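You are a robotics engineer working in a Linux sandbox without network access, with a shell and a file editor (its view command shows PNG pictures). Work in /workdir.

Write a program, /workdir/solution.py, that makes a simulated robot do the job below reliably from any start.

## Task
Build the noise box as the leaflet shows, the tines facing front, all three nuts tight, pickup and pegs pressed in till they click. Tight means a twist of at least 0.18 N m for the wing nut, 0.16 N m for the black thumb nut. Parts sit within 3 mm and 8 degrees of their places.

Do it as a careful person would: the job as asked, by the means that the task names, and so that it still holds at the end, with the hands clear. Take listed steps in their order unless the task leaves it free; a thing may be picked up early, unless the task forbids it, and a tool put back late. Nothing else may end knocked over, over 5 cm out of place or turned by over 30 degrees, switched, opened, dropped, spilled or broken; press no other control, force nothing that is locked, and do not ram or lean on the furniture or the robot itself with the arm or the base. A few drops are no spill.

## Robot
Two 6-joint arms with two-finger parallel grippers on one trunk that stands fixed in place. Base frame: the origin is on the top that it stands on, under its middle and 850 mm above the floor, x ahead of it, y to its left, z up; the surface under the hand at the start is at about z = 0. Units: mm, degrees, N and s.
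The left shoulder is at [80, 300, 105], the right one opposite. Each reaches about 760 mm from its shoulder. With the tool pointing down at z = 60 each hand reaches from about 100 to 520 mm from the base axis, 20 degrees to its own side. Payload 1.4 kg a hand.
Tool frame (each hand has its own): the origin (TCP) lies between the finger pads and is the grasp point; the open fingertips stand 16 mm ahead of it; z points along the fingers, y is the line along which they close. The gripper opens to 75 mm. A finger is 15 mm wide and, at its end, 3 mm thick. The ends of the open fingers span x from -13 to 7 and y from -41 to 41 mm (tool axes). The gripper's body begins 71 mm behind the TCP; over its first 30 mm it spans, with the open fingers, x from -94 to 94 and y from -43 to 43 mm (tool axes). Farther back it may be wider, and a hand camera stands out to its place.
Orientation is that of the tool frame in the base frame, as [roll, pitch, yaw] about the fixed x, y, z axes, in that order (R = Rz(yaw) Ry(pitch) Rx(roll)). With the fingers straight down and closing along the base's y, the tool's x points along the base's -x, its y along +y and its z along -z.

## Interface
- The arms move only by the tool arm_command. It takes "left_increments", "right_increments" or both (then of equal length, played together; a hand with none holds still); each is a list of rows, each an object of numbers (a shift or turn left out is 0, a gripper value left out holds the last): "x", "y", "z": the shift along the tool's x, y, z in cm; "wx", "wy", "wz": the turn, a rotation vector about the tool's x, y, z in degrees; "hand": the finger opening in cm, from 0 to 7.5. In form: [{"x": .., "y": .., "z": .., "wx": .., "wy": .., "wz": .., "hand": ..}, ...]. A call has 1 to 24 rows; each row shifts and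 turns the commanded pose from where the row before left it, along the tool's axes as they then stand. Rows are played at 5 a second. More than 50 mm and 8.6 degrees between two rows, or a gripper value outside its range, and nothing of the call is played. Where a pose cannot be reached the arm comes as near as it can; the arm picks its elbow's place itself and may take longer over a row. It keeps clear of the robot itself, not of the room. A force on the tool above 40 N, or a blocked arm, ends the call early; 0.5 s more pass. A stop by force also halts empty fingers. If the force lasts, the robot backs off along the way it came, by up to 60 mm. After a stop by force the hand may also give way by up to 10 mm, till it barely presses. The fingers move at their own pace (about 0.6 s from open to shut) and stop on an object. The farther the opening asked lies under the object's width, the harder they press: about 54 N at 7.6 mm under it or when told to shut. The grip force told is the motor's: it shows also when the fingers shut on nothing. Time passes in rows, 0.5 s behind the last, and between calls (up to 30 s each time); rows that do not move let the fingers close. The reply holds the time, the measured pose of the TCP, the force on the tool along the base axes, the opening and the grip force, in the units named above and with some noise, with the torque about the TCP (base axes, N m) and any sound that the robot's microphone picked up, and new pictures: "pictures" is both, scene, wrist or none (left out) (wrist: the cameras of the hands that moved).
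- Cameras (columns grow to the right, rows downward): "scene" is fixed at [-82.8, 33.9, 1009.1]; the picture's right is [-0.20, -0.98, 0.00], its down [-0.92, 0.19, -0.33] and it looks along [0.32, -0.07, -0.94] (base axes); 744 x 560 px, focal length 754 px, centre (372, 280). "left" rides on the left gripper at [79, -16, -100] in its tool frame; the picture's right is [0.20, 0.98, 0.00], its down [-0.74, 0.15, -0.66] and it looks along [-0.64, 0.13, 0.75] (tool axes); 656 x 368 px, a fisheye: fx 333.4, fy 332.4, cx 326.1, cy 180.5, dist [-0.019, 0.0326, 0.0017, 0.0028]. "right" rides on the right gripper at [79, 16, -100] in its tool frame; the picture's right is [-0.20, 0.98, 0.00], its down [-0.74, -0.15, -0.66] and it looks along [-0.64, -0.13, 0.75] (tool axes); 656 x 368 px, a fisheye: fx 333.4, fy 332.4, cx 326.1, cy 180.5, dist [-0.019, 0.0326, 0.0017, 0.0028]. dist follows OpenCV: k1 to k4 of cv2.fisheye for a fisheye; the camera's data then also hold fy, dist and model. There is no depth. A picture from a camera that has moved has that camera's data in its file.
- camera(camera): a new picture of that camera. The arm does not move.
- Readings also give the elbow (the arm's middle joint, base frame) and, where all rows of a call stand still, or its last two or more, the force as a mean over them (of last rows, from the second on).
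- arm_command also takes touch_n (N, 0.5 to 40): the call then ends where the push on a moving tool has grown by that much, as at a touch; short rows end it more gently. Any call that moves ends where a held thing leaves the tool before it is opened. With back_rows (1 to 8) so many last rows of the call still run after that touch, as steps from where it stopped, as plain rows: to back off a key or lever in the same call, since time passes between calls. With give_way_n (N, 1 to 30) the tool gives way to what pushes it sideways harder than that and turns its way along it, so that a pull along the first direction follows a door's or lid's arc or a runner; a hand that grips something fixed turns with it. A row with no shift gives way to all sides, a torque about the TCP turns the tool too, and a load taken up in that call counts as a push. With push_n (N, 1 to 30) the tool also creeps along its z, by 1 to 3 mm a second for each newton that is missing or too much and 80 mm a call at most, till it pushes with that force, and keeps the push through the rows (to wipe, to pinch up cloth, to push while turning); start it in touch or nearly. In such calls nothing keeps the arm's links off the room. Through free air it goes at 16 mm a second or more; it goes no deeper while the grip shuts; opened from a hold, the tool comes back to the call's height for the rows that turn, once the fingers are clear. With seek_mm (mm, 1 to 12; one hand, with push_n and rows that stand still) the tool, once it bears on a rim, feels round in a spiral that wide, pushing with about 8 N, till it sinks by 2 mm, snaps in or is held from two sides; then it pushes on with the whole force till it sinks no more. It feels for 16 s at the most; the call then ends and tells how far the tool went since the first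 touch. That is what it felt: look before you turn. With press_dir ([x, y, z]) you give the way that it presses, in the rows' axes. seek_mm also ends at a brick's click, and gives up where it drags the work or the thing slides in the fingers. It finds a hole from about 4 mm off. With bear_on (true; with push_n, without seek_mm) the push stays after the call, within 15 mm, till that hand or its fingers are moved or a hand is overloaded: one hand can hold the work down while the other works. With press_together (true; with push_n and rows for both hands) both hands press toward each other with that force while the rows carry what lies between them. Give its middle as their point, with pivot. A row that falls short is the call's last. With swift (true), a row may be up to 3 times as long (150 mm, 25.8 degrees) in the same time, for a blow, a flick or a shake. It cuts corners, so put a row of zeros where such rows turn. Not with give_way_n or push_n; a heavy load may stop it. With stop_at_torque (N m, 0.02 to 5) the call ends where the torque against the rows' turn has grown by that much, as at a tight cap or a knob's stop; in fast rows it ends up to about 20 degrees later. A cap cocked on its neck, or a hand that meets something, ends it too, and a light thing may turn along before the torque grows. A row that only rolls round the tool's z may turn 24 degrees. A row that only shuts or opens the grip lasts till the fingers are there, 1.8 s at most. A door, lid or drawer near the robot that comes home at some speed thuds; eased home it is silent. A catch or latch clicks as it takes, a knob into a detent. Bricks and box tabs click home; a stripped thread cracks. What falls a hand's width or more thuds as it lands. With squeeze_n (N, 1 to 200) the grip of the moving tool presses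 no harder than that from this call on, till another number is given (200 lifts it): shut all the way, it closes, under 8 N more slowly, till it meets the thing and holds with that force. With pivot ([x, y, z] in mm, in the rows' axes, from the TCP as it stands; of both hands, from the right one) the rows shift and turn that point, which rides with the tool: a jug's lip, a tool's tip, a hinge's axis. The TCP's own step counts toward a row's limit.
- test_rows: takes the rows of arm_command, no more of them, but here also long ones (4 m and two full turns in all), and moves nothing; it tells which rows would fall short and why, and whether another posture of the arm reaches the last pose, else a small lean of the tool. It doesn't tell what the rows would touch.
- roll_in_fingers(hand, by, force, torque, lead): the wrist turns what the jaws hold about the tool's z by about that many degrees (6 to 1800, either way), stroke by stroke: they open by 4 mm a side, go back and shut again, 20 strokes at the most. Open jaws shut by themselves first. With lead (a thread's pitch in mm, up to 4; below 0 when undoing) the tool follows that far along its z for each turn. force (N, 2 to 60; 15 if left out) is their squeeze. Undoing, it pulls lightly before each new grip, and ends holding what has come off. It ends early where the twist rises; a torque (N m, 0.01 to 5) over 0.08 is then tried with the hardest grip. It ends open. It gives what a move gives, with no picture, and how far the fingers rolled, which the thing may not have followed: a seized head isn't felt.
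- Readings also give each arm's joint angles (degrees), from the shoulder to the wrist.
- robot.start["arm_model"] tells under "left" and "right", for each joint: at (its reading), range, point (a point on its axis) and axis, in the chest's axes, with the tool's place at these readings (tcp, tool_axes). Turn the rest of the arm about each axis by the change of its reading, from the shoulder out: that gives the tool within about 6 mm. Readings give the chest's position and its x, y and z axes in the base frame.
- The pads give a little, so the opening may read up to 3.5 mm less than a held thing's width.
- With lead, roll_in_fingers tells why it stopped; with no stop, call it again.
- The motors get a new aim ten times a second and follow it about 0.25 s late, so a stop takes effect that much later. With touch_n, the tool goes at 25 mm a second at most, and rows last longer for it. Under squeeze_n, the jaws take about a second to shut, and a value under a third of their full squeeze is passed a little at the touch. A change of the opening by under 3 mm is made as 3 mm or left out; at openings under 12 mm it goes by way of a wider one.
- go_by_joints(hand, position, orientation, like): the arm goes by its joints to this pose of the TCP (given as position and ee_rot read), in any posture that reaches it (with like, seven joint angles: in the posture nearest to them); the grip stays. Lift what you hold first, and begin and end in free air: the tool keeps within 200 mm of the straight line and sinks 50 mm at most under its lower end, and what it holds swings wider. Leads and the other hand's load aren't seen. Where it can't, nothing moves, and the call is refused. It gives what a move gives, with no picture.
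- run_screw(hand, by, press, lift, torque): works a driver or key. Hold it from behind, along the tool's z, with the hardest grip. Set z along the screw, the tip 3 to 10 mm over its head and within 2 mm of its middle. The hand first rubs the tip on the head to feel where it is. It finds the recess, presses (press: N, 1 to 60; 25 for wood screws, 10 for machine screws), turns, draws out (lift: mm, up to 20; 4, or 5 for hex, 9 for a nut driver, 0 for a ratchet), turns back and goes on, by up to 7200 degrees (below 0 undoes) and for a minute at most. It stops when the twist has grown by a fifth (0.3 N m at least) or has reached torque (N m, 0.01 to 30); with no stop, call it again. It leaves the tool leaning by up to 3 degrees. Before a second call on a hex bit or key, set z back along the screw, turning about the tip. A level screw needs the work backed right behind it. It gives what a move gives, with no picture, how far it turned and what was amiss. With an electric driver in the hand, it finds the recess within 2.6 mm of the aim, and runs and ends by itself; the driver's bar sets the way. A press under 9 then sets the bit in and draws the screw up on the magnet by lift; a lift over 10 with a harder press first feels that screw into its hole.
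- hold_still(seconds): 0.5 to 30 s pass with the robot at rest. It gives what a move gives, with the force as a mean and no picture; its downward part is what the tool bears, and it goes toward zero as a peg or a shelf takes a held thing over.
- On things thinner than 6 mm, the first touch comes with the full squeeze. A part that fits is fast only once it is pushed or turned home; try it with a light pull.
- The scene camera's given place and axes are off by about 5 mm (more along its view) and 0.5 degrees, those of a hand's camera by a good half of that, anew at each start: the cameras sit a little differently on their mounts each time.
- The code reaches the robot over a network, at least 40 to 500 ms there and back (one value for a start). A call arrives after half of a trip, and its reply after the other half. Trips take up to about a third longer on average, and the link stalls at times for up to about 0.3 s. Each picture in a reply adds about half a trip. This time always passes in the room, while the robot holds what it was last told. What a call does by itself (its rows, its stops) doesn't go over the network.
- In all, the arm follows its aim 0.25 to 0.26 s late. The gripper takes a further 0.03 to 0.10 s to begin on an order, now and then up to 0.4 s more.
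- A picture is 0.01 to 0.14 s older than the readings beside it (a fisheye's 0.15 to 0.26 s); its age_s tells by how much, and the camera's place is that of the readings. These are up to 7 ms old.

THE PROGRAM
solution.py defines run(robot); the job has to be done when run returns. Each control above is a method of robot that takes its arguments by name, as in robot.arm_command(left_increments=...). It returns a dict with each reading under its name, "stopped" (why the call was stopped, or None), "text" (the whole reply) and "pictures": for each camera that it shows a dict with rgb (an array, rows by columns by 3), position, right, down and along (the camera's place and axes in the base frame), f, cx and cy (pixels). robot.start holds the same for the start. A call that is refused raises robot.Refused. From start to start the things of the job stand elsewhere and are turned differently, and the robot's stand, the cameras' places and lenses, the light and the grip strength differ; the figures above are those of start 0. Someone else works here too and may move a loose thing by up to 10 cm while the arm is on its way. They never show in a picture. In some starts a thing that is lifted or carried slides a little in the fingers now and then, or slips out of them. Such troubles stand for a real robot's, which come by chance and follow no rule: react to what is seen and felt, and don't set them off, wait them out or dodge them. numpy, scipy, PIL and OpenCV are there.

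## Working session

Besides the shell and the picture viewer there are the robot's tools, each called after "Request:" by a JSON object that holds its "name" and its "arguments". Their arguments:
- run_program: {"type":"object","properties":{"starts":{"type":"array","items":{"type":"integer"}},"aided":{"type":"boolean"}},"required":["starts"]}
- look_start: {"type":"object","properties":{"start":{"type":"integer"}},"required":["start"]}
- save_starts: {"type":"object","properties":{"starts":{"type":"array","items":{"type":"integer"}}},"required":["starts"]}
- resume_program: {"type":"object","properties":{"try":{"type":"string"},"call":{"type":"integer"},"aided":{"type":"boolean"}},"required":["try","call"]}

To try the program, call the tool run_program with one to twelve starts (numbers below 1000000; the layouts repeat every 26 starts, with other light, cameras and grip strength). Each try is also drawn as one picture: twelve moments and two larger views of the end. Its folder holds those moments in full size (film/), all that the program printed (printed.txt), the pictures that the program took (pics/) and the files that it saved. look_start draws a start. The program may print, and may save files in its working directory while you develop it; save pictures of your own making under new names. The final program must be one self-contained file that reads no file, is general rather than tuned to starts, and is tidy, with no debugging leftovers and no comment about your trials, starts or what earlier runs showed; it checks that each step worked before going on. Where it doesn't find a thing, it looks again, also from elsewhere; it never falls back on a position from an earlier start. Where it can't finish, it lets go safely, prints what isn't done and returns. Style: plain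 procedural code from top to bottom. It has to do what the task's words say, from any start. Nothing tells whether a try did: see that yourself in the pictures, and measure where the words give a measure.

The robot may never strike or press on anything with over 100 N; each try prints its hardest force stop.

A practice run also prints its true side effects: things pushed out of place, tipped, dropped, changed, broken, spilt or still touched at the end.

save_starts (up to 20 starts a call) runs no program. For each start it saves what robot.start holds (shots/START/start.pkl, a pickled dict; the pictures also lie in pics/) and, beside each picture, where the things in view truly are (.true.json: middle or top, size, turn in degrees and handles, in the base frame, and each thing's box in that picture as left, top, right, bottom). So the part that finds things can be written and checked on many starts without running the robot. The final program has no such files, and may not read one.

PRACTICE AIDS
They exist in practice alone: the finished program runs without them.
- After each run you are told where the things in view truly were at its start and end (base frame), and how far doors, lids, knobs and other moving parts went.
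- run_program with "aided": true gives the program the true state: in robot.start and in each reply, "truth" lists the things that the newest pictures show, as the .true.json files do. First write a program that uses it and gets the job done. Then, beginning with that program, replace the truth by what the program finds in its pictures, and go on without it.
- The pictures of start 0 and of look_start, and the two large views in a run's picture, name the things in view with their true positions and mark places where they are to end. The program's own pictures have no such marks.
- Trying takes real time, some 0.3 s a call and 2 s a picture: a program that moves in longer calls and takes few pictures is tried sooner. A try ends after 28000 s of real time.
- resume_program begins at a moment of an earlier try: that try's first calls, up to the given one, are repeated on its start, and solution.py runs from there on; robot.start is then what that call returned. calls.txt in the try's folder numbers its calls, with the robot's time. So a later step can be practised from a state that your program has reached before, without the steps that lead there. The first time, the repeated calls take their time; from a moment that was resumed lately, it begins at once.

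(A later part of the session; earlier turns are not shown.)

```bash
cd /workdir; cat src/f_motion.py src/g_planning.py
```

```text
# ---------------------------------------------------------------- moving

# The joints stick. A joint rests quietly when its aim lies REST from it; it trails its aim by DRAG while it moves
# (the shoulder by more, with its load); and a pulse of one row moves it by PULSE_GAIN times what the pulse has beyond its threshold.
REST = np.array([0, -0.08, -0.22, 0, 0, 0])
DRAG = np.array([0.55, 0.7, 1.1, 1.4, 1.15, 1.05])
THRESHOLD = np.array([0.24, 0.3, 0.7, 0.7, 0.52, 0.45])
PULSE_GAIN = np.array([0.33, 0.55, 0.48, 0.41, 0.34, 0.4])
STEP_GAIN = np.array([0.75, 0.87, 0.79, 0.56, 0.66, 0.57])
SOFTNESS = np.degrees(1 / np.array([80, 80, 80, 10, 10, 10])) + np.r_[0, ARM_MEAN[6:10], 0]
SCATTER = np.array([0.12, 0.18, 0.25, 0.14, 0.08, 0.12])


def resume(hand):
    """Sets the arm's aim to where the arm is, when it is not known after a call that ended early."""
    q, robot = np.clip(arms[hand]['q'] + REST, JOINT_LOW + 1, JOINT_HIGH - 1), session['robot']
    T = link_poses(hand, q)[-1]
    try:
        note(robot.go_by_joints(hand=hand, position=T[:3, 3].tolist(),
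                                orientation=Rotation.from_matrix(T[:3, :3]).as_euler('xyz', degrees=True).tolist()))
        arms[hand]['aim'] = q
    except robot.Refused:
        arms[hand]['aim'] = arms[hand]['q']


def play(hand, aims, opening=None, **options):
    """Sends the arm's aim through a list of joint angles, one row each. False if that was cut short."""
    rows, last = [], arms[hand]['aim']
    for aim in np.clip(aims, JOINT_LOW + 0.5, JOINT_HIGH - 0.5):
        step = untwist(inverse(link_poses(hand, last)[-1]) @ link_poses(hand, aim)[-1])
        parts = int(max(length(step[:3]) / 45, length(step[3:]) / 8)) + 1
        poses = [link_poses(hand, q)[-1] for q in np.linspace(last, aim, parts + 1)]
        for A, B in zip(poses, poses[1:]):
            step = untwist(inverse(A) @ B) / (10, 10, 10, 1, 1, 1)
            rows.append(dict(zip(('x', 'y', 'z', 'wx', 'wy', 'wz'), step.tolist())))
        last = aim
    if opening is not None:
        rows[0]['hand'] = float(np.clip(opening, 0, 75)) / 10
    for part in np.array_split(rows, np.ceil(len(rows) / 24)):
        reply = note(session['robot'].arm_command(**{hand + '_increments': list(part)}, **options))
        if reply['stopped'] or 'out of reach' in reply['text']:
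            resume(hand)
            return False
    arms[hand]['aim'] = last
    return True


def follow(hand, corners, speed=150, **options):
    """Moves through a list of joint angles at an even pace (mm/s), leading each joint by its drag."""
    if not corners or any(q is None for q in corners):
        return False
    path = np.array([arms[hand]['q'], *corners])
    tips = np.array([link_poses(hand, q)[-1][:3, 3] for q in path])
    moves = np.diff(path, axis=0)
    spans = np.maximum(length(np.diff(tips, axis=0)), 4.5 * np.abs(moves).max(1)) + 1e-6
    marks = np.r_[0, np.cumsum(spans)]
    count = int(marks[-1] / (speed * 0.2)) + 3
    progress = np.cumsum(np.minimum(np.minimum(np.arange(count) + 1, np.arange(count, 0, -1)), 3))
    stops = progress / progress[-1] * marks[-1]
    aims = np.stack([np.interp(stops, marks, column) for column in path.T], 1) + REST
    ahead = np.stack([np.interp(stops, marks, column) - np.interp(stops - 25, marks, column) for column in path.T], 1)
    drag = DRAG + (0, 0.09 * abs(gravity_torques(hand, path[-1])[1]), 0, 0, 0, 0)
    led = aims + drag * np.clip(ahead / 0.5, -1, 1)
    return play(hand, [*led, led[-1], led[-1], aims[-1], aims[-1]], **options)


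def glide(hand, T, speed=60):
    """Moves the tool straight to pose T."""
    A = true_tool(hand)
    step = gap(A, T)
    parts = int(max(length(step[:3]) / 15, length(step[3:]) / 10)) + 1
    return follow(hand, [joints_for(hand, pose(twist(step * k / parts)[:3, :3] @ A[:3, :3], A[:3, 3] + step[:3] * k / parts))
                         for k in range(1, parts + 1)], speed)


def nudge(hand, wish):
    """Moves the joints by small amounts, with pulses, and learns from it how hard each one sticks."""
    arm = arms[hand]
    start, sign = arm['q'], np.sign(wish)
    wish = wish + np.where(sign == 0, 0, arm['slack'] + sign * BACKLASH)
    side = (sign > 0).astype(int), np.arange(6)
    threshold = THRESHOLD + arm['stick'][side]
    threshold[1] += 0.12 * abs(gravity_torques(hand, start)[1])
    pulse = sign * (threshold + (1 - STEP_GAIN) * np.minimum(np.abs(wish), 1.5)) / PULSE_GAIN
    aims, links = [start + REST], link_poses(hand, start)
    sinking = -jacobian(hand, links, links[6, :3, 3])[2] * wish
    for group in sorted(((1, 1, 0, 0, 1, 0), (0, 0, 1, 0, 0, 0), (0, 0, 0, 1, 0, 1)), key=sinking.dot):
        if (sign * group).any():
            aims += [aims[-1] + (wish + pulse) * group, aims[-1] + wish * group]
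    play(hand, aims + aims[-1:])
    short = sign * (wish - (arm['q'] - start))
    arm['stick'][side] = np.clip(arm['stick'][side] + 0.5 * np.clip(short, -0.3, 0.3), -0.35, 0.6)


def miss(hand, T, point):
    """How far a point of the tool, and the tool's turn, are from where they would be at pose T."""
    return gap(true_tool(hand) @ shift(*point), T @ shift(*point))


def size_of(error):
    return max(length(error[:2]), abs(error[2]), np.abs(error[3:]).max() / 1.5)


def settle(hand, T, tolerance, point=(0, 0, 0), tries=10):
    """Nudges the tool to pose T, till a point of it is within the tolerance (shifts and turns, base axes)."""
    for count in range(tries):
        error = miss(hand, T, point) / tolerance
        if size_of(error) < 1 + 0.06 * count:
            return True
        links = link_poses(hand, arms[hand]['q'])
        J = jacobian(hand, links, place(links[6], point)) / np.array(tolerance)[:, None]
        best, wish = np.inf, None
        for chosen in itertools.product((0, 1), repeat=6):
            K = J * chosen
            step = np.linalg.solve(K.T @ K + 0.01 * np.eye(6), K.T @ error)
            cost = np.sum((error - K @ step) ** 2) + np.sum((K * SCATTER) ** 2) * (0.6 if count else 0.2)
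            if any(chosen) and cost < best:
                best, wish = cost, step
        if np.abs(wish).max() > 2.5:
            follow(hand, [arms[hand]['q'] + wish], 40)
        else:
            nudge(hand, wish)
    return False


def shoulder_step(hand, q, depth):
    """The change of the joints that lowers the tool by that much, with the shoulder alone."""
    links = link_poses(hand, q)
    return np.array([0, -depth / jacobian(hand, links, links[6, :3, 3])[2, 1], 0, 0, 0, 0])


def dip(hand, depth):
    """Lowers the tool slowly on a sure track: all joints but the shoulder stay stuck."""
    start, step = arms[hand]['q'] + REST, shoulder_step(hand, arms[hand]['q'], depth)
    lead = np.sign(step) * (0.4 + 0.16 * abs(gravity_torques(hand, start)[1]))
    return play(hand, [start + lead + step * share for share in (*np.linspace(0, 1, int(abs(depth) / 2) + 2), 1, 1)])


def bear_down(hand, T, point, force):
    """Pushes straight down with a point of the tool, and eases off. Each joint is led by its give, so that the tool stays at T."""
    q = joints_for(hand, T)
    if q is None:
        return False
    links = link_poses(hand, q)
    torques = -np.degrees(jacobian(hand, links, place(links[6], point))[2]) * force / 1000
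    shares = (0, 0.2, 0.4, 0.55, 0.7, 0.8, 0.9, 1, 1, 1, 1, 0.8, 0.6, 0.4, 0.2, 0, 0)
    return play(hand, [q + REST + share * torques * SOFTNESS for share in shares])


def set_fingers(hand, opening):
    if abs(opening - arms[hand]['opening']) > 1:
        play(hand, [arms[hand]['aim']] * 3, opening)
    return arms[hand]['opening']


# ---------------------------------------------------------------- planning

PARKED = np.array([0.0, -25, 80, 75, 90, 0])


def tool_pose(tips, heading, tilt):
    """The pose with the fingertips at a point, the camera facing one way and the fingers leaning that way."""
    return shift(0, 0, abs(tilt) / 10) @ pose(rz(heading) @ ry(180 - tilt), tips) @ inverse(TIPS)


def azimuth_of(hand, point):
    return np.degrees(np.arctan2(point[1] - 300 * SIDE[hand], point[0] - 60))


def hand_balls(hand, opening):
    """Balls (x, y, z, radius) in the tool's frame that cover the fingers, the gripper's body and the camera."""
    balls = []
    for z in np.linspace(16, -68, 15):
        thickness = np.interp(-z, (-16, 11, 55), (3, 7.4, 26))
        back = np.interp(-z, (-16, 6, 71), (-5, -24, -85))
        balls += [(x, side * (opening / 2 + y), z, 0) for x in np.linspace(back, 7.4, int((7.4 - back) / 7) + 2)
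                  for y in (0, thickness) for side in (1, -1)]
    balls += [(x, y, -86, 16) for x in range(-80, 0, 17) for y in range(-40, 41, 20)]
    balls += [(-44, 0, z, 40) for z in (-115, -150, -185)] + [(x, -12 * SIDE[hand], -128, 24) for x in (10, 35, 60)]
    return np.array(balls + [(84, -18 * SIDE[hand], -105, 18)], float)


def load_balls(name, T):
    points = SHAPES[name]['points']
    points = place(T, points[SHAPES[name]['rank'] < 120 / len(points)])
    return np.c_[points, np.zeros(len(points))]


def arm_balls(links):
    """Balls along the upper arm (the first six), the forearm and the wrist."""
    joints = links[1:5, :3, 3]
    points = np.vstack([np.linspace(a, b, count) for a, b, count in zip(joints, joints[1:], (6, 7, 2))])
    return np.c_[points, np.repeat([38.0, 45.0], (6, 9))]


def base_balls(hand, links):
    """Balls that cover an arm's foot and shoulder, with the margin that the robot keeps from them."""
    foot = np.array([(0, 0, 50, 45), (12, 75, 39, 34), (12, -75, 39, 34), (5, 86, -2, 32), (5, -86, -2, 32)])
    return np.vstack([foot + (60, 300 * SIDE[hand], 0, 0), np.r_[place(links[0], (23, 0, 102)), 43],
                      np.r_[place(links[1], (0, 0, 40)), 43]])


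def obstacles(hand, name=None, tips=None):
    """What an arm has to keep off: solids as (planes, lowest corner, highest corner), and the balls of the other arm.

    Leaves out a part, and all that lies lower than the fingertips or right between them."""
    solids = []
    for shape, T in [(SHAPES[other], T) for other, T in layout().items() if other != name] + [(ROOM, np.eye(4))]:
        for corners, planes in zip(shape['solids'], shape['planes']):
            corners, planes = place(T, corners), planes @ inverse(T)
            if tips is None or (corners[:, 2].max() > tips[2] and not hidden([planes], tips, tips[None] - (0, 0, 9), 1)):
                solids.append((planes, corners.min(0), corners.max(0)))
    other = 'left' if hand == 'right' else 'right'
    links = link_poses(other, arms[other]['q'] if tips is None else PARKED)
    body = hand_balls(other, 75)[::-3]
    body = np.c_[place(links[6], body[:, :3]), body[:, 3] + 8]
    return solids, np.vstack([arm_balls(links), base_balls(other, links), body]) + (0, 0, 0, 15)


def room_between(mine, theirs):
    return (cdist(mine[:, :3], theirs[:, :3]) - mine[:, 3:] - theirs[:, 3]).min()


def own_room(hand, q, balls):
    """The room between balls on the tool and the arm's own foot, shoulder and upper arm."""
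    links = link_poses(hand, q)
    return room_between(np.c_[place(links[6], balls[:, :3]), balls[:, 3]], np.vstack([arm_balls(links)[:6], base_balls(hand, links)]))


def clearance(hand, q, balls, around, most=40.0):
    """The least room between the obstacles and the arm at readings q, with these balls on its tool."""
    solids, other_arm = around
    every = np.vstack([np.c_[place(true_tool(hand, q), balls[:, :3]), balls[:, 3]], arm_balls(link_poses(hand, q))[2:]])
    centres, radii = every[:, :3], every[:, 3]
    low, high = (centres - radii[:, None]).min(0) - most, (centres + radii[:, None]).max(0) + most
    room = min(most, room_between(every, other_arm), own_room(hand, q, balls))
    for planes, first, last in solids:
        if (first < high).all() and (last > low).all():
            outside = length(np.maximum(np.maximum(first - centres, centres - last), 0)) - radii
            near = outside < room
            if near.any():
                beyond = (centres[near] @ planes[:, :3].T + planes[:, 3]).max(1) - radii[near]
                room = min(room, np.where(beyond < 0, beyond, np.maximum(beyond, outside[near])).min())
    return room


def raised(hand, T, height):
    """Joint angles for the tool that much over pose T, leaning and moved outward as far as reach and room need."""
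    turn, balls, choices = rz(azimuth_of(hand, T[:3, 3])), carried_balls(hand), []
    for outward in (0, 0.3, 0.6, 0.9):
        leaning = (joints_for(hand, pose(turn @ ry(-lean) @ turn.T @ T[:3, :3], T[:3, 3] + turn @ (outward * height, 0, height)))
                   for lean in range(0, 61, 4))
        choices += itertools.islice((q for q in leaning if q is not None), 1)
        if not choices or own_room(hand, choices[-1], balls) > 12:
            break
    return max(choices, key=lambda q: own_room(hand, q, balls), default=None)


def carried_balls(hand):
    load = arms[hand]['load']
    balls = hand_balls(hand, arms[hand]['opening'])
    return np.vstack([balls, load_balls(load['name'], load['pose'])]) if load else balls


def route(hand, goal):
    """The corners of a roomy and short way to the joint angles of the goal; None if there is none."""
    start, balls, around = arms[hand]['q'], carried_balls(hand), obstacles(hand)
    least = min(clearance(hand, start, balls, around), clearance(hand, goal, balls, around), 12) - 3
    leave, arrive = ([q] + [raised(hand, true_tool(hand, q), height) for height in (35, 80, 140)] for q in (start, goal))
    drawn_in = [np.r_[q[0], PARKED[1:5], q[5]] for q in (start, goal)]
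    nodes = [q for q in leave + drawn_in + arrive[::-1] if q is not None]
    best = [(0.0, [])]
    for k, end in enumerate(nodes[1:], 1):
        choices = [(np.inf, [])]
        for (cost, corners), begin_at in zip(best, nodes[:k]):
            span = 5 * np.abs(end - begin_at).max()
            steps = np.linspace(begin_at, end, int(span / 22) + 2)
            cost += span + 20
            for q in steps[1:]:
                if cost >= min(choices, key=lambda choice: choice[0])[0]:
                    break
                height = place(true_tool(hand, q), balls[:, :3])[:, 2].min()
                room = min(clearance(hand, q, balls, around), height + 10)
                risk = 0.006 * (40 - room) ** 2 + (0.01 * max(height - 120, 0) if arms[hand]['load'] else 0)
                cost += np.inf if room < least else risk * span / (len(steps) - 1)
            choices.append((cost, corners + [end]))
        best.append(min(choices, key=lambda choice: choice[0]))
    return best[-1][1] if np.isfinite(best[-1][0]) else None


def travel(hand, goal):
    return goal is not None and follow(hand, route(hand, goal))


def site_cost(hand, T, balls, around, rise, roll=0):
    """How awkward it is to come straight down on pose T from that much over it."""
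    path = [joints_for(hand, shift(0, 0, height) @ T) for height in (-4, 0, rise / 2, rise)]
    if any(q is None for q in path):
        return np.inf
    spare = np.minimum(JOINT_HIGH - path, path - JOINT_LOW).min() - 3
    room = min(clearance(hand, q, balls, around, 20) for q in path[1:])
    if room < 1:
        return np.inf
    far = max(length(T[:2, 3] - (60, 300 * SIDE[hand])) - 380, 0)
    stretch = max(68 - path[-1][2], 0)
    return (150 / room + 60 / (spare + 0.5) ** 2 + ((path[0][5] - roll * SIDE[hand]) / 60) ** 2 + far / 40
            + (stretch / 10) ** 2 + 20 * times_tried(hand, T))


def seat_pose(name, height=0):
    return landmark('box') @ shift(*SEATS[name]) @ shift(0, 0, height)


def entry_height(name):
    """How high over its seat a part is when it meets its bolt or hole."""
    x, y, z = SEATS[name]
    return {STUDS[0][1]: STUD_TIP, POST[1]: POST_TIP}.get(y, 0) - z


def times_tried(hand, T):
    """How often the present step has come to nothing with the tool near this pose."""
    return sum(side == hand and (length(gap(T, other).reshape(2, 3)) < (30, 20)).all() for side, other in session['tried'])


def lies(T):
    return T[2, 2] < 0.7


def grip_on(name, heading, tilt):
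    """The tool's pose in a part's frame. A part that lies is taken aslant from behind its top end."""
    if lies(things[name]):
        return pose(rz(heading) @ ry(180 - tilt), (0, 0, SLIM[name] - 9)) @ shift(0, 0, 2) @ inverse(TIPS)
    return tool_pose(GRIPS[name][0], heading, tilt)


def box_in_view(hand, T, opening):
    """How many points of the box's edges a hand's camera would see with the tool at T."""
    lens, seat = session['robot'].start['pictures'][hand], inverse(camera_seat(hand))
    box = seat @ inverse(T) @ landmark('box')
    blockers = [(gripper_shape(opening), seat)] + [(SHAPES[name], box @ X) for name, X in mounted.items() if 'bell' in name]
    return len(outline(lens, SHAPES['box'], box, blockers)['points'])


def head_room(name, grip):
    """How far over a grip the fingertips pass clear of the part."""
    T = things[name]
    return max(place(T, SHAPES[name]['points'])[:, 2].max() - (T @ grip @ TIPS)[2, 3] + 8, 22)


def seat_cost(hand, name, grip, around):
    T, width, entry = seat_pose(name) @ grip, GRIPS[name][1], entry_height(name)
    cost = site_cost(hand, T, hand_balls(hand, width + 10), around, entry + 12, 90 if 'nut' in name else 0)
    if cost < np.inf:
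        cost += 1000 / max(min(box_in_view(hand, shift(0, 0, height) @ T, width) for height in (0, entry + 12)) - 140, 0.1)
    return cost


def plan_grip(name, spare=22):
    """The best hand for a part, its opening and the tool's pose in the part's frame, for taking it and for fitting it.

    The fingers open by the spare more than the part is wide, or by less where room is short."""
    opening = min(GRIPS[name][1] + min(spare, 15 if name in racked and 'peg' in name else 22), 75)
    anyhow, best = range(0, 360, 15), (np.inf, None)
    headings = (0, 180) if name in PERIODS else anyhow
    grips = [(tilt, headings) for tilt in (0, 8, -8, 16, -16, 24, -24, 32, -32, 40)]
    if lies(things[name]):
        grips = [(side * tilt, [90 - 90 * side]) for tilt in (48, 56, 64) for side in (1, -1)]
    for hand in SIDE:
        tips = place(grip_on(name, 0, 0), TIPS[:3, 3])
        at_pick, at_seat = (obstacles(hand, name, place(T, tips)) for T in (things[name], seat_pose(name)))
        wide = hand_balls(hand, opening)
        rise = max(head_room(name, grip_on(name, 0, 0)) + 3, (entry_height(name) + 12) * on_axis(name, things[name]))
        for tilt, headings in grips:
            lean_cost = (tilt / 8) ** 2 * (2 if name in SOCKETS and -45 < tilt < -10 else 0.7)
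            if lean_cost + 15 > best[0]:
                continue
            picks = {h: site_cost(hand, things[name] @ grip_on(name, h, tilt), wide, at_pick, rise) for h in headings}
            if min(picks.values()) == np.inf:
                continue
            seats = {h: seat_cost(hand, name, grip_on(name, h, tilt), at_seat)
                     for h in (headings if name in ('bridge', 'comb') else anyhow)}
            for a, b in itertools.product(picks, seats):
                cost = picks[a] + seats[b] + lean_cost
                if cost < best[0] and (a == b or name != 'comb'):
                    best = (cost, {'hand': hand, 'opening': opening, 'grip': grip_on(name, a, tilt)})
    return plan_grip(name, spare / 2) if best[0] > 90 and spare > 6 else best[1]


def plan_turn(hand):
    """How the held part is best turned on its seat; None if it cannot be fitted as it is held."""
    load = arms[hand]['load']
    name, grip = load['name'], inverse(load['pose'])
    around = obstacles(hand, name, place(seat_pose(name) @ grip, TIPS[:3, 3]))
    turns = {'bridge': (0, 180), 'comb': (0,)}.get(name, range(0, 360, 15))
    cost, turn = min((seat_cost(hand, name, pose(rz(turn)) @ grip, around), turn) for turn in turns)
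    return turn if cost < np.inf else None


def viewpoints(hand, target):
    """Joint angles from which a hand's camera has a free view of a point, the handiest first."""
    balls, around, views = hand_balls(hand, 75), obstacles(hand), []
    for heading, tilt, distance in itertools.product(range(0, 360, 30), (-15, 0, 15, 30), (220, 280, 340)):
        R = rz(heading) @ ry(180 - tilt)
        T = pose(R, target - R @ place(camera_seat(hand), np.array([0, -0.25, 0.97]) * distance))
        q = joints_for(hand, T) if T[2, 3] > 90 else None
        if q is not None and abs(q[5]) < 105 and clearance(hand, q, balls, around) > 20:
            eye = (T @ camera_seat(hand))[:3, 3]
            if not hidden([solid[0] for solid in around[0]], eye, (target + 0.15 * (eye - target))[None], 0):
                views.append((abs(tilt) / 15 + abs(q[5]) / 60 + abs(distance - 270) / 50, q))
    return [q for _, q in sorted(views, key=lambda view: view[0])]
```

```bash
cd /workdir; cat src/h_finding.py src/i_seeing.py
```

```text
# ---------------------------------------------------------------- finding things

def camera_pose(picture):
    return session['scene'] if picture['camera'] == 'scene' else true_camera(picture['camera'])


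def in_the_way(picture, name):
    """The shapes that may hide a thing in a picture, with their poses in the camera's frame."""
    view, hand = inverse(camera_pose(picture)), picture['camera']
    blockers = [(SHAPES[other], view @ T) for other, T in layout().items() if other != name]
    if hand in SIDE:
        seat, load = inverse(camera_seat(hand)), arms[hand]['load']
        blockers.append((gripper_shape(arms[hand]['opening']), seat))
        if load and load['name'] != name:
            blockers.append((SHAPES[load['name']], seat @ load['pose']))
    return blockers


def developed(picture, camera):
    """Prepares a picture, with the table's tint in it; where too little of the table shows, the last one holds."""
    picture = dict(prepare(picture), camera=camera)
    points = place(inverse(camera_pose(picture)), list(itertools.product(range(80, 450, 12), range(-380, 300, 12), [0])))
    points = points[in_frame(picture, project(picture, points)) & (points[:, 2] > 0)]
    for shape, X in in_the_way(picture, None):
        points = points[~hidden(shape['planes'], inverse(X)[:3, 3], place(inverse(X), points), 3)]
    tints = picture['tints'][tuple(project(picture, points).astype(int).T[::-1])]
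    tints = tints[length(tints[:, :2] - GREY[:2]) < 0.15]
    if len(tints) > 60:
        session['table', camera] = np.median(tints, 0)
    return dict(picture, table=session.get(('table', camera), GREY))


def snap(camera):
    return developed(session['robot'].camera(camera=camera)['pictures'][camera], camera)


def merit(picture, name, found):
    """How well a fitted shape agrees with a picture, by its edges and its colours, from 0 to 2."""
    edge = found['edge']
    if found['share'] == 0:
        return 0.0
    return found['share'] + contrast(paint(picture, PAINTS[name]), edge['pixels'][None], edge, 2.5)[0]


def sight(picture, name, T, span, turn):
    """Looks for a thing within a span and a turn from pose T. Gives its pose, its merit and how much of it shows."""
    shape, mask, view = SHAPES[name], paint(picture, PAINTS[name]), inverse(camera_pose(picture))
    middle = shape['solids'][0].mean(0)
    pixel, size = length(place(view, T[:3, 3])) / picture['f'], length((shape['points'] - middle) @ T[:2, :3].T).max()
    blockers, grid = in_the_way(picture, name), np.inf
    while grid > 1.5 * pixel:
        grid = max(span / 9, 1.5 * pixel)
        step = min(np.degrees(2.5 * grid / size), 20)
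        turns = np.arange(-int(turn / step), int(turn / step) + 1) * step
        starts = [view @ pose(rz(angle) @ T[:3, :3], place(T, middle)) @ shift(*-middle) for angle in turns]
        T = inverse(view) @ scan(picture, shape, starts, view[:3, :2].T, span, blockers if len(starts) < 8 else (), mask)
        span, turn = 2 * grid, min(turn, step)
    axes = block_diag(T[:3, :3], T[:3, :3]).T * (3, 3, 2.5, 0.5, 0.5, 3 if turn else 0.1)
    found = fit(picture, shape, view @ T, axes @ axes.T, blockers, (4, 2.5, 2))
    seen = inverse(view) @ found['pose']
    eye, direction = inverse(view)[:3, 3], place(seen, middle) - inverse(view)[:3, 3]
    T = pose(rz(gap(T, seen)[5]) @ T[:3, :3], T[:3, 3])
    T[:3, 3] += eye + direction * (place(T, middle)[2] - eye[2]) / direction[2] - place(T, middle)
    return T, merit(picture, name, found), found['edge']['shown']


def blobs(picture, colour):
    """The patches of a colour in a picture: their directions in the base frame, and their solid angles."""
    mask = cv2.morphologyEx((paint(picture, (colour,)) > 0.5).astype(np.uint8), cv2.MORPH_OPEN, np.ones((2, 2)))
    _, _, stats, middles = cv2.connectedComponentsWithStats(mask)
    return zip(rays(picture, middles[1:]) @ camera_pose(picture)[:3, :3].T, stats[1:, 4] / picture['f'] ** 2)


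def on_box(point, margin=0):
    return 'box' in layout() and (np.abs(place(inverse(landmark('box')), point)[:2]) < np.add((130, 80), margin)).all()


def candidates(picture, name):
    """Poses, on the table or on the box, at which a thing would cover a patch of its colour."""
    camera, corners, poses = camera_pose(picture), SHAPES[name]['solids'][0], []
    taken = [T[:3, 3] for other, T in layout().items() if other not in (name, 'box') and name not in ('box', 'stand')]
    rests = [shift(0, 0, BOX_TOP if name == 'box' else 0)] * (name not in SOCKETS) + [pose(ry(90), (0, 0, 7.3))] * (name in fallen)
    for (direction, solid_angle), ground, rest in itertools.product(blobs(picture, PAINTS[name][0]), (0, BOX_TOP), rests):
        middle = place(rest, corners.mean(0))
        spot = camera[:3, 3] + direction * (ground + middle[2] - camera[2, 3]) / min(direction[2], -0.2)
        if direction[2] < -0.2 and 20 < spot[0] < 640 and -450 < spot[1] < 350 and (ground > 0) == (name in SEATS and on_box(spot)):
            T = shift(*(spot - middle)) @ rest
            area = cv2.contourArea(cv2.convexHull(project(picture, place(inverse(camera) @ T, corners)).astype(np.float32)))
            if 0.25 < solid_angle * picture['f'] ** 2 / (area + 1) < (3.5 if 'wing' in name else 1.6) and area > 20:
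                poses += [T] if all(length(other - T[:3, 3]) > 12 for other in taken) else []
    return poses


def best_sighting(picture, name):
    """The pose at which a picture most likely shows a thing, and its merit."""
    size, best = length(SHAPES[name]['points'][:, :2]).max(), (None, 0)
    for T in candidates(picture, name):
        if outline(picture, SHAPES[name], inverse(camera_pose(picture)) @ T, in_the_way(picture, name))['shown'] > 0.3:
            T, worth, shown = sight(picture, name, T, 3 + 0.4 * size, 180 if lies(T) else PERIODS.get(name, 0) / 2)
            if worth > best[1] and shown > (0.4 if name == 'box' else 0.65):
                best = T, worth
    return best


def find_box(picture):
    """Takes note of the box, with its sockets and bolts the right way round; tells whether it shows."""
    T, worth = best_sighting(picture, 'box')
    if worth > 0.8:
        both = [sight(picture, 'box', T @ pose(rz(turn)), 4, 1) for turn in (0, 180)]
        set_landmark('box', max(both, key=lambda found: found[1] - 0.03 * found[0][1, 0])[0], (9, 9, 0.01, 0.01, 0.01, 1.5))
    return worth > 0.8


def find_leaflet(picture):
    """The leaflet leans against the wall ahead."""
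    found = [sight(picture, 'leaflet', pose(rz(-90), (500, y, 0)), 80, 5) for y in (-150, 0, 150)]
    things['leaflet'] = max(found, key=lambda found: found[1])[0]


def alike(name, T):
    """Of the poses in which a thing looks as it does at T, the one that is turned least from the last one known."""
    last = things.get(name, lost.get(name))
    if last is None or lies(T) or lies(last):
        return T
    turn = yaw_of(T) - yaw_of(last)
    return T @ pose(rz(wrap(turn, PERIODS.get(name, 1e-3)) - turn))


def note_stand(picture, T):
    """Takes note of the stand and its pegs, whose heads tell which way round it is."""
    def heads_seen(S):
        heads = {name: place(inverse(camera_pose(picture)) @ S, (*STAND_HOLES[name], PEG_LENGTHS[name] - 2)) for name in racked}
        return sum(sample(paint(picture, PAINTS[name][:1]), project(picture, head[None, None]))[0, 0]
                   for name, head in heads.items() if 'peg' in name)
    lead = heads_seen(T) - heads_seen(T @ pose(rz(180)))
    if abs(lead) > 1.5 or 'stand' in (*things, *lost):
        things['stand'] = T @ pose(rz(180)) if lead < -1.5 else T
        things.update({name: things['stand'] @ shift(*STAND_HOLES[name], 6) for name in racked})


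def on_axis(name, T):
    """Whether a part at pose T is right over its seat, or on it."""
    return name in SEATS and not lies(T) and length(T[:2, 3] - seat_pose(name)[:2, 3]) < 5


def loose_things():
    held = [arm['load']['name'] for arm in arms.values() if arm['load']]
    return [name for name in ('stand', *SEATS) if name not in (*mounted, *(racked - fallen), *held)
            and not (name in things and on_axis(name, things[name]))]


def notice(picture):
    """Takes note of the leaflet and of the loose things that a hand's picture shows."""
    T, worth, shown = sight(picture, 'leaflet', things['leaflet'], 30, 3)
    if worth > 1.3 and shown > 0.3:
        things['leaflet'] = T
    for name in sorted(loose_things(), key=lambda name: name in things):
        T, worth = best_sighting(picture, name)
        if worth > 1.4:
            far = length(T[:3, 3] - camera_pose(picture)[:3, 3]) > 380
            if far and name in things and length(T[:3, 3] - things[name][:3, 3]) < 25:
                continue
            if name == 'stand':
                note_stand(picture, alike(name, T))
            else:
                things[name] = alike(name, T)
                racked.discard(name)


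# ---------------------------------------------------------------- measuring with the hands' cameras

def convinces(picture, name, found):
    if name == 'box':
        return found['share'] > 0.6
    return found['share'] > 0.65 or found['share'] > 0.45 and merit(picture, name, found) > 0.9


def see_fingers(picture):
    """Learns from the fingers' edges how the camera sits on the hand."""
    hand = picture['camera']
    shape, seat = finger_edges(arms[hand]['opening']), SLOT[hand][10:16]

    def predict(mean):
        return inverse(camera_seat(hand, mean))
    X, H = slopes(predict, belief['mean'], seat)
    X = scan(picture, shape, [shift(0, 0, depth) @ X for depth in (-8, -4, 0, 4, 8)], X[:3, :2].T, 6)
    found = fit(picture, shape, X, H @ belief['cov'] @ H.T + np.diag([1, 1, 1, 0.1, 0.1, 0.1]) ** 2)
    if found['share'] > 0.6:
        learn(predict, seat, found)
    return found['share'] > 0.6


def see(picture, name):
    """Finds the box, or the part that is the landmark, near where it is expected, and learns from it.

    Tells whether it is there; None if too little of it would show."""
    hand, slot = picture['camera'], 'box' if name == 'box' else 'part'
    shape, blockers, indices = SHAPES[name], in_the_way(picture, name), np.r_[SLOT[hand], SLOT[slot]]

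    def predict(mean):
        return inverse(true_camera(hand, mean)) @ landmark(slot, mean)
    X, H = slopes(predict, belief['mean'], indices)
    doubt = H @ belief['cov'] @ H.T
    spread, reaches = np.sqrt(np.diag(doubt)), (6, 4, 2.5, 2)
    unsure = spread[:3].max() > 1.5
    if len(outline(picture, shape, X, blockers)['points']) < (20 if slot == 'part' else 110 if unsure else 60):
        return None
    if unsure or slot == 'part':
        turns = np.arange(-2, 3) * spread[5] if spread[5] > 1 else [0]
        depths = (0, -15, 15) if spread[2] > 6 and slot == 'box' else [0]
        leans = np.arange(-3, 4) * 3.5 if spread[3:5].max() > 3 and slot == 'part' else [0]
        X = scan(picture, shape, [X @ twist(np.r_[0, 0, step]) for step in itertools.product(depths, leans, leans, turns)],
                 true_camera(hand)[:2, :3], min(3 * spread[:2].max() + 3, 60), blockers, paint(picture, PAINTS[name]))
        reaches = (12, 9) + reaches if spread[:3].max() > 3 and slot == 'box' else reaches
    found = fit(picture, shape, X, 4 * doubt + np.diag([0.5, 0.5, 0.5, 0.2, 0.2, 0.2]) ** 2, blockers, reaches)
    if not convinces(picture, name, found):
        return False
    error = np.diag((0.1, 0.1, 0.15, 0.05, 0.05, 0.05)) ** 2
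    if slot == 'part':
        size = length(shape['points'] - shape['points'].mean(0)).mean()
        error = doubt_about(shift(*GRIPS[name][0]), (0.15, 0.15, 0.15, 40 / size, 40 / size, 0.5))
        depth = (inverse(X)[:3, 3] - GRIPS[name][0]) * 0.3 / size
        error[:3, :3] += np.outer(depth, depth)
    found['information'] = np.linalg.solve(np.eye(6) + found['information'] @ error, found['information'])
    learn(predict, indices, found)
    return True


def box_may_slide(spread):
    k = SLOT['box']
    belief['cov'][k, k] += np.square([spread, spread, 0, 0, 0, spread / 3])


def see_box(picture):
    """Keeps track of the box, also if it has slid."""
    seen, cov = see(picture, 'box'), belief['cov'].copy()
    for spread in (3, 12):
        if seen is False:
            box_may_slide(spread)
            seen = see(picture, 'box')
    if not seen:
        belief['cov'] = cov
    return seen


def see_load(picture, spread):
    """Finds the held part anew. It is off by this spread (tool axes, at the fingertips), or more if it has slid."""
    load, seat = arms[picture['camera']]['load'], camera_seat(picture['camera'])
    name, tips = load['name'], inverse(load['pose']) @ TIPS
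    shape, blockers, X = SHAPES[name], in_the_way(picture, name), inverse(seat) @ load['pose']
    found = fit(picture, shape, X, doubt_about(tips, spread), blockers)
    starts = [X @ tips @ pose(ry(turn)) @ inverse(tips) for turn in range(-24, 25, 3)]
    start = scan(picture, shape, starts, seat[[0, 2], :3], 12, blockers, paint(picture, PAINTS[name]))
    slid = fit(picture, shape, start, doubt_about(tips, (1.5, 0.3, 1.5, 1, 4, 1)), blockers)
    strain = np.abs(untwist(inverse(X @ tips) @ found['pose'] @ tips) / spread).max()
    doubtful, gain = strain > 5 or found['share'] < 0.8 * load['share'], slid['share'] - found['share']
    if doubtful and gain > 0.02 or gain > -0.03 and merit(picture, name, slid) > merit(picture, name, found) + 0.5:
        found = slid
    if found['share'] < 0.45 or merit(picture, name, found) < 0.55:
        return False
    load.update(pose=seat @ found['pose'], share=max(found['share'], 0.95 * load['share']))
    return True


def see_mounted(picture, name, height, turn):
    """Finds a part on its bolt or in its hole anew; it may be off by that height and turn."""
    box, shape, blockers = inverse(camera_pose(picture)) @ landmark('box'), SHAPES[name], in_the_way(picture, name)
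    turns = np.arange(-int(turn / 4), int(turn / 4) + 1) * 4
    starts = [box @ mounted[name] @ pose(rz(angle), (0, 0, z)) for angle in turns for z in range(-height, height + 1)]
    start = scan(picture, shape, starts, box[:3, :2].T, 0, blockers, paint(picture, PAINTS[name]))
    doubt = np.diag([0.2, 0.2, 1, 0.4, 0.4, min(turn, 3) + 0.01]) ** 2
    found, other = (fit(picture, shape, X, doubt, blockers, (4, 2.5, 2)) for X in (box @ mounted[name], start))
    if other['share'] + merit(picture, name, other) / 2 > found['share'] + merit(picture, name, found) / 2 + 0.05:
        found = other
    if not convinces(picture, name, found):
        return False
    mounted[name] = upright_on_seat(name, inverse(box) @ found['pose'])
    return True


def upright_on_seat(name, X):
    return pose(rz(yaw_of(X)), (*SEATS[name][:2], X[2, 3]))
```

```bash
cd /workdir; cat src/j_steps.py src/k_run.py
```

```text
# ---------------------------------------------------------------- looking around

LOOKOUTS = ((400, -290, 0), (200, -290, 0), (400, -90, 0), (100, -130, 0), (420, 100, 0), (250, 230, 0), (100, 120, 0))


def need(done, complaint):
    if not done:
        raise RuntimeError(complaint)


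def park(hand):
    if np.abs(arms[hand]['q'] - PARKED).max() > 5:
        need(travel(hand, PARKED), f'the {hand} arm found no way to its rest')


def make_room(hand):
    park('left' if hand == 'right' else 'right')
    resume(hand)


def look_toward(target, choice=0):
    """A picture of a point from a free hand; a later choice is from another side. None if there is no such view."""
    for hand in sorted(SIDE, key=lambda hand: -SIDE[hand] * target[1]):
        if not arms[hand]['load']:
            make_room(hand)
            views = viewpoints(hand, np.array(target, float))
            if views and travel(hand, views[choice * len(views) // 3]):
                set_fingers(hand, 75)
                return snap(hand)
    return None


def calibrate(hand):
    """Shows the fingers and the box to a hand's camera from several places."""
    side, seen = SIDE[hand], 0
    for x, y, z, turn in ((-40, 30, 170, 0), (-90, 0, 150, 45), (-10, 50, 130, -45), (-70, 40, 115, 0)):
        tips = place(landmark('box'), (x * side, y, z))
        if travel(hand, raised(hand, tool_pose(tips, azimuth_of(hand, tips) + turn * side, 0), 0)):
            for opening in () if seen else (50, 75):
                set_fingers(hand, opening)
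                see_fingers(snap(hand))
            picture = snap(hand)
            seen += bool(see(picture, 'box'))
            if seen > 1:
                notice(picture)
    need(seen > 1, f'the {hand} camera does not find the box')
    park(hand)


def search_box():
    for choice in range(3):
        if choice == 0 and find_box(snap('scene')):
            return
        picture = look_toward((250, 0, BOX_TOP), choice)
        if picture and find_box(picture):
            return
    need(False, 'the box is not found')


def search(name):
    """Looks for a thing: where it was last, where the scene camera suspects it, and all over the table."""
    if name in (*things, *lost) and name in SLIM:
        fallen.add(name)
    name = 'stand' if name in racked else name
    if name in things:
        lost[name] = things.pop(name)
    for choice in range(2):
        hint = best_sighting(snap('scene'), name)[0]
        for target in [T[:3, 3] for T in (lost.get(name), hint) if T is not None] + list(LOOKOUTS):
            picture = look_toward(target, choice)
            if picture:
                see_box(picture)
                notice(picture)
            if name in things:
                return
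        for hand in SIDE:
            park(hand)
    need(False, f'the {name} is not found')


def survey():
    """Finds everything, and learns where the hands truly are."""
    picture = developed(session['robot'].start['pictures']['scene'], 'scene')
    find_leaflet(picture)
    box_seen = find_box(picture)
    for hand in SIDE:
        resume(hand)
        back_off(hand)
        park(hand)
    if not box_seen:
        search_box()
    box_as_given = landmark('box')
    for hand in SIDE:
        calibrate(hand)
    if box_seen:
        session['scene'] = landmark('box') @ inverse(box_as_given) @ session['scene']
    for name in loose_things():
        if name not in things:
            search(name)


# ---------------------------------------------------------------- taking a part

def back_off(hand):
    follow(hand, [raised(hand, true_tool(hand), 15), raised(hand, true_tool(hand), 45)], 80)


def look_at_part(picture, name):
    seen = see(picture, name)
    things[name] = landmark('part')
    return seen


def hover_over(name):
    """Brings the best hand over a part, following it if it has been moved; gives the plan for its grip."""
    for _ in range(5):
        plan = name in things and plan_grip(name)
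        if not plan:
            search(name)
            plan = plan_grip(name)
        need(plan, f'there is no room to take the {name}')
        hand, expected = plan['hand'], things[name]
        make_room(hand)
        session['trying'] = hand, expected @ plan['grip']
        set_fingers(hand, plan['opening'])
        height = max(head_room(name, plan['grip']) + 22, 55)
        need(travel(hand, raised(hand, expected @ plan['grip'], height)), f'there is no way to the {name}')
        picture = snap(hand)
        see_box(picture)
        notice(picture)
        moved = gap(expected, things[name])
        if length(moved[:3]) < 12 and length(moved[3:]) < 12:
            lean = 4 if name in SOCKETS and not lies(expected) else 0.01
            set_landmark('part', things[name], (3, 3, 2 if on_axis(name, expected) else 0.5, lean, lean,
                                                3 if name in PERIODS or lies(expected) else 0.01))
            if look_at_part(picture, name):
                return plan
            session['tried'].append(session.pop('trying'))
            search(name)
    need(False, f'the {name} is not seen clearly')


def take(name):
    """Shuts the fingers on a part; gives the hand."""
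    plan = hover_over(name)
    hand, grip = plan['hand'], plan['grip']

    def look():
        picture = snap(hand)
        see_box(picture)
        need(look_at_part(picture, name), f'the {name} is no longer in its place')
    above = shift(0, 0, head_room(name, grip))
    need(follow(hand, [joints_for(hand, above @ things[name] @ grip)], 80), f'the way to the {name} is blocked')
    look()
    settle(hand, above @ things[name] @ grip, ROUGH, TIPS[:3, 3], 4)
    need(glide(hand, shift(0, 0, 2) @ things[name] @ grip), f'the way to the {name} is blocked')
    for _ in range(3):
        look()
        if size_of(miss(hand, things[name] @ grip, TIPS[:3, 3]) / GRASP) < 1.3:
            break
        settle(hand, things[name] @ grip, GRASP, TIPS[:3, 3], 6)
    need(size_of(miss(hand, things[name] @ grip, TIPS[:3, 3]) / GRASP) < 3, f'the fingers do not get round the {name}')
    need(abs(set_fingers(hand, 0) + 1.2 - GRIPS[name][1]) < 3, f'the fingers missed the {name}')
    picture = snap(hand)
    see_box(picture)
    origin = things.pop(name)
    offset = untwist(inverse(true_tool(hand) @ TIPS) @ origin @ grip @ TIPS) * (1, 0, 1, 0, 1, 0)
    arms[hand]['load'] = {'name': name, 'pose': TIPS @ twist(offset) @ inverse(grip @ TIPS), 'turn': 0, 'share': 0,
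                          'origin': origin, 'racked': racked & {name}, 'clicks': session['clicks']}
    racked.discard(name)
    see_load(picture, (0.7, 0.3, 0.3, 0.5, 1, 0.5))
    return hand


def holds(hand):
    return arms[hand]['opening'] > 2


def look_at_load(hand, spread=(0.2, 0.1, 0.1, 0.2, 0.4, 0.2)):
    name = arms[hand]['load']['name']
    need(holds(hand), f'the {name} has slipped out')
    picture = snap(hand)
    box_seen = see_box(picture)
    need(see_load(picture, spread), f'the {name} is not seen in the fingers')
    return box_seen


def lift(hand):
    """Raises the held part clear of the ground, or of its bolt, unless it is so already."""
    load = arms[hand]['load']
    name, T = load['name'], true_tool(hand) @ load['pose']
    height = entry_height(name) + 11 - off_seat(hand)[1] if on_axis(name, T) else load['origin'][2, 3] + 24 - T[2, 3]
    if height > 6:
        need(glide(hand, shift(0, 0, height) @ true_tool(hand)), f'the {name} cannot be lifted')


# ---------------------------------------------------------------- fitting a part

ROUGH = np.array([3, 3, 6, 3, 3, 5])
GRASP = np.array([0.8, 0.8, 0.8, 1.3, 1.3, 1.6])
FINE = np.array([0.4, 0.4, 1.0, 1.2, 1.2, 1.2])


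def tool_over_seat(hand, height):
    load = arms[hand]['load']
    return seat_pose(load['name'], height) @ pose(rz(load['turn'])) @ inverse(load['pose'])


def load_in_box(hand):
    return inverse(landmark('box')) @ true_tool(hand) @ arms[hand]['load']['pose']


def off_seat(hand):
    """How far the held part is beside its seat, and how far over it."""
    name = arms[hand]['load']['name']
    hole = (0, 0, CROWNS.get(name, 0))
    offset = place(load_in_box(hand), hole) - hole - SEATS[name]
    return length(offset[:2]), offset[2]


def look_at_seat(hand):
    need(look_at_load(hand), 'the box is not seen')


def line_up(hand, entry, height, slack, aside):
    """Holds the part that high over its entry, where a dip will bring it onto it."""
    load = arms[hand]['load']
    tolerance = slack * FINE * (1, 1, 1, 1, 1, 0.6 if load['name'] in ('bridge', 'comb') else 4)
    for count in range(5):
        q = joints_for(hand, tool_over_seat(hand, entry - 1.5) @ shift(*aside, 0))
        need(q is not None, f'the place of the {load["name"]} is out of reach')
        T, hole = true_tool(hand, q - shoulder_step(hand, q, height + 1.5)), place(load['pose'], (0, 0, CROWNS.get(load['name'], 0)))
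        if size_of(miss(hand, T, hole) / tolerance) < 1.2 + 0.1 * count:
            return
        settle(hand, T, tolerance, hole, 8)
        look_at_seat(hand)


def is_threaded(hand):
    """Whether the held part is on its bolt or in its hole."""
    name, (beside, over) = arms[hand]['load']['name'], off_seat(hand)
    slack, depth = (2.2, 2) if 'nut' in name else (4.5, 5 if name in SOCKETS else 3.5)
    return beside < slack and over < entry_height(name) - CROWNS.get(name, 0) - depth


def press(hand, force):
    bear_down(hand, tool_over_seat(hand, 0), arms[hand]['load']['pose'][:3, 3], force)
    box_may_slide(0.5)


def feel_height(hand, height):
    """Corrects the held part's distance from the camera, which pictures tell badly, by the height at which it has landed."""
    load, (beside, over) = arms[hand]['load'], off_seat(hand)
    if beside < 4 and abs(over - height) < 5:
        sight = load['pose'][:3, 3] - camera_seat(hand)[:3, 3]
        load['pose'] = shift(*(0.8 * sight * (height - over) / (true_tool(hand)[2, :3] @ sight))) @ load['pose']


def probe(hand, entry, aside):
    """Lowers the held part on its entry, that far aside, as far as it goes."""
    line_up(hand, entry, 7, 3, aside)
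    line_up(hand, entry, 4, 1, aside)
    dip(hand, off_seat(hand)[1] - entry + 10)
    box_may_slide(0.3)
    look_at_seat(hand)


def draw_back(hand, entry):
    dip(hand, off_seat(hand)[1] - entry - 7)
    look_at_seat(hand)


def thread_on(hand):
    """Brings the held part onto its bolt or into its hole. A nut first feels for the bolt's tip with its rim."""
    load, turn = arms[hand]['load'], plan_turn(hand)
    name, crown = load['name'], CROWNS.get(load['name'], 0)
    need(turn is not None, f'the {name} cannot be fitted as it is held')
    load['turn'], entry = turn, entry_height(name) - crown
    session['trying'] = hand, tool_over_seat(hand, 0)
    need(travel(hand, raised(hand, tool_over_seat(hand, entry + crown + 12), 0)), f'the {name} did not get to its place')
    look_at_seat(hand)
    if crown:
        glide(hand, tool_over_seat(hand, entry + 10), 30)
        look_at_seat(hand)
    if 'nut' in name:
        probe(hand, entry, (0, 2.7))
        feel_height(hand, entry - 1)
        draw_back(hand, entry)
    for aside in ((0, 0), (0, 0), (0, 0), (1.3, 0), (-1.3, 0), (0, 0.8), (0, -0.8)):
        probe(hand, entry, aside)
        if name in SOCKETS and not is_threaded(hand) and off_seat(hand)[0] < 2.5:
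            press(hand, 9)
            look_at_seat(hand)
        if is_threaded(hand):
            return
        if 'nut' not in name:
            feel_height(hand, entry - 1)
        draw_back(hand, entry)
    need(False, f'the {name} does not go on')


def let_go(hand, opening):
    name = arms[hand]['load']['name']
    mounted[name], arms[hand]['load'] = upright_on_seat(name, load_in_box(hand)), None
    set_fingers(hand, opening)


def look_at_mounted(hand, name, height, turn):
    picture = snap(hand)
    box_may_slide(0.5)
    see_box(picture)
    return see_mounted(picture, name, height, turn if name in PERIODS else 0)


def is_down(name):
    return mounted[name][2, 3] < SEATS[name][2] + 3.5


def press_home(hand):
    """Pushes the held part straight down, harder and harder, till it clicks."""
    load = arms[hand]['load']
    for force in (12, 20, 26, 32, 37):
        if session['clicks'] == load['clicks']:
            press(hand, force)
            look_at_seat(hand)
    need(session['clicks'] > load['clicks'], f'the {load["name"]} does not click')
    clicked.add(load['name'])


def set_down(hand):
    """Lowers the held part along its bolt or into its hole, and leaves it on its seat."""
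    name = arms[hand]['load']['name']
    if name in PRESSED:
        press_home(hand)
    for depth in () if name in PRESSED else (3, 7, 12):
        glide(hand, tool_over_seat(hand, -depth), 30)
        box_may_slide(1)
        look_at_seat(hand)
        if off_seat(hand)[1] < 2:
            break
    let_go(hand, min(GRIPS[name][1] + 12, 75))
    back_off(hand)
    need(look_at_mounted(hand, name, 5, 3), f'the {name} is not seen on its seat')
    need(is_down(name), f'the {name} is not down on its seat')


# ---------------------------------------------------------------- screwing a nut down

def swing(hand, T, name, angles, rise=0):
    """Joint angles for the tool at pose T, turned about a nut's bolt by each angle, as far as the arm gets."""
    axis, path = seat_pose(name), []
    for angle in angles:
        q = joints_for(hand, axis @ pose(rz(angle), (0, 0, rise)) @ inverse(axis) @ T)
        if q is None or abs(q[5]) > 110 or (path and abs(q[5] - path[-1][5]) > 30):
            break
        path.append(q)
    return path


def twist_of(hand):
    return session['reply'][hand + '_wrist_torque'][2]


def turn_nut(hand, name):
    """Turns the gripped nut as far as the wrist goes, or till it is tight. Gives the angle and whether it is tight."""
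    start, tight = true_tool(hand), False
    if not (follow(hand, swing(hand, start, name, range(-6, -200, -6), -6), 200, stop_at_torque=0.12) and twist_of(hand) < 0.2):
        for q in swing(hand, true_tool(hand), name, range(-6, -200, -6), -8):
            play(hand, [q + REST] * 3)
            tight = twist_of(hand) > (0.42 if 'wing' in name else 0.34)
            if tight or not holds(hand):
                break
    return (yaw_of(start) - yaw_of(true_tool(hand)) + 30) % 360 - 30, tight


def nut_grip(name, heading):
    return landmark('box') @ mounted[name] @ tool_pose(GRIPS[name][0], heading, 0)


def nut_opening(name):
    return 48 if 'wing' in name else 40


def grip_nut_anew(hand, name):
    """Takes the nut with the hand and from the side that leave the longest stroke; gives that hand."""
    _, side, heading = max((len(swing(side, nut_grip(name, heading), name, range(0, -200, -10))) + 3 * (side == hand), side, heading)
                           for side in SIDE for heading in ((0, 180) if 'wing' in name else range(0, 360, 20)))
    back = swing(side, nut_grip(name, heading), name, range(0, -200, -10), 3)
    need(back, f'the {name} is out of reach')
    apart = [np.abs(q - arms[side]['q']).max() for q in back]
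    if min(apart) < 25:
        follow(side, back[np.argmin(apart)::-1], 200)
    else:
        back_off(hand)
        make_room(side)
        set_fingers(side, nut_opening(name))
        need(travel(side, raised(side, nut_grip(name, heading), 30)), f'there is no way to the {name}')
        look_at_mounted(side, name, 2, 12)
        glide(side, shift(0, 0, 3) @ nut_grip(name, heading))
    need(look_at_mounted(side, name, 2, 12) or look_at_mounted(side, name, 6, 90), f'the {name} is not seen on its bolt')
    settle(side, nut_grip(name, heading), (1, 1, 1, 1.5, 1.5, 4), TIPS[:3, 3], 6)
    need(abs(set_fingers(side, 0) + 1.2 - GRIPS[name][1]) < 3, f'the fingers missed the {name}')
    return side


def start_nut(hand):
    """Gives the held nut its first turn on the bolt, and leaves it there."""
    name = arms[hand]['load']['name']
    turn_nut(hand, name)
    let_go(hand, nut_opening(name))


def screw_down(hand, name):
    """Screws a nut down on its bolt, stroke by stroke, till it is tight."""
    for _ in range(2 * int(entry_height(name)) + 12):
        hand = grip_nut_anew(hand, name)
        angle, tight = turn_nut(hand, name)
        set_fingers(hand, nut_opening(name))
        mounted[name] = mounted[name] @ pose(rz(-angle), (0, 0, -angle / 360))
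        if tight:
            back_off(hand)
            need(look_at_mounted(hand, name, 2, 40), f'the {name} is not seen on its seat')
            need(is_down(name), f'the {name} binds before it is down')
            return
    need(False, f'the {name} does not get tight')


# ---------------------------------------------------------------- the job

ATTEMPTS = 8


def check_seat(name):
    """Looks whether a part that is in no hand is on its seat, and if so, how far down."""
    mounted.setdefault(name, shift(*SEATS[name]))
    for choice in range(2):
        picture = look_toward(seat_pose(name)[:3, 3], choice)
        if picture and see_box(picture) and see_mounted(picture, name, 8, 90 if 'wing' in name else 0):
            if not ('nut' in name or name in clicked or (name not in PRESSED and is_down(name))):
                things[name] = landmark('box') @ mounted.pop(name)
            return
    if name not in clicked:
        lost[name] = landmark('box') @ mounted.pop(name)


def mount(name):
    """Puts a part in its place, from whatever state an earlier attempt has left."""
    hand = next((hand for hand in SIDE if arms[hand]['load']), None)
    if hand is None and name not in things:
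        check_seat(name)
    if name not in mounted:
        if hand is None or not is_threaded(hand):
            hand = hand or take(name)
            lift(hand)
            look_at_load(hand)
            thread_on(hand)
        (start_nut if 'nut' in name else set_down)(hand)
    if 'nut' in name:
        screw_down(hand or 'right', name)


def put_back(hand):
    """Sets the held part down where it was taken."""
    load = arms[hand]['load']
    name, T = load['name'], load['origin'] @ inverse(load['pose'])
    lift(hand)
    need(travel(hand, raised(hand, T, 24)), f'the {name} cannot be put back')
    settle(hand, shift(0, 0, 15) @ T, FINE, load['pose'][:3, 3])
    glide(hand, shift(0, 0, -1) @ T, 30)
    things[name], arms[hand]['load'] = load['origin'], None
    racked.update(load['racked'])


def recover(name, keep):
    """Brings the hands into the open after a failed step; a part that is still held may be kept."""
    if 'trying' in session:
        session['tried'].append(session.pop('trying'))
    for hand, arm in arms.items():
        resume(hand)
        if arm['load'] and not holds(hand):
            lost[name], arm['load'] = true_tool(hand) @ arm['load']['pose'], None
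        if arm['load'] and not keep:
            if is_threaded(hand):
                let_go(hand, arm['opening'] + 12)
            else:
                put_back(hand)
        if not arm['load'] and np.abs(arm['q'] - PARKED).max() > 5:
            set_fingers(hand, max(arm['opening'], GRIPS[name][1] + 12 if name in GRIPS else 75))
            back_off(hand)
            travel(hand, PARKED)


def attempt(name):
    """Does a step, with several attempts; tells whether it is done."""
    session['tried'] = []
    for count in range(ATTEMPTS):
        try:
            if count:
                recover(name, keep=count % 2)
            survey() if name == 'survey' else mount(name)
            return True
        except (RuntimeError, session['robot'].Refused) as trouble:
            print(f'{name}: {trouble}')
    return False


def withdraw(name):
    """Puts down what is still held and brings both hands to rest."""
    for _ in range(3):
        try:
            return recover(name, keep=False)
        except (RuntimeError, session['robot'].Refused) as trouble:
            print(f'{name}: {trouble}')


def run(robot):
    begin(robot)
    steps = ['survey', *SEATS]
    while steps and attempt(steps[0]):
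        steps.pop(0)
    withdraw(steps[0] if steps else 'end')
    print('Not done: ' + ', '.join(steps) if steps else 'The noise box is built.')
```

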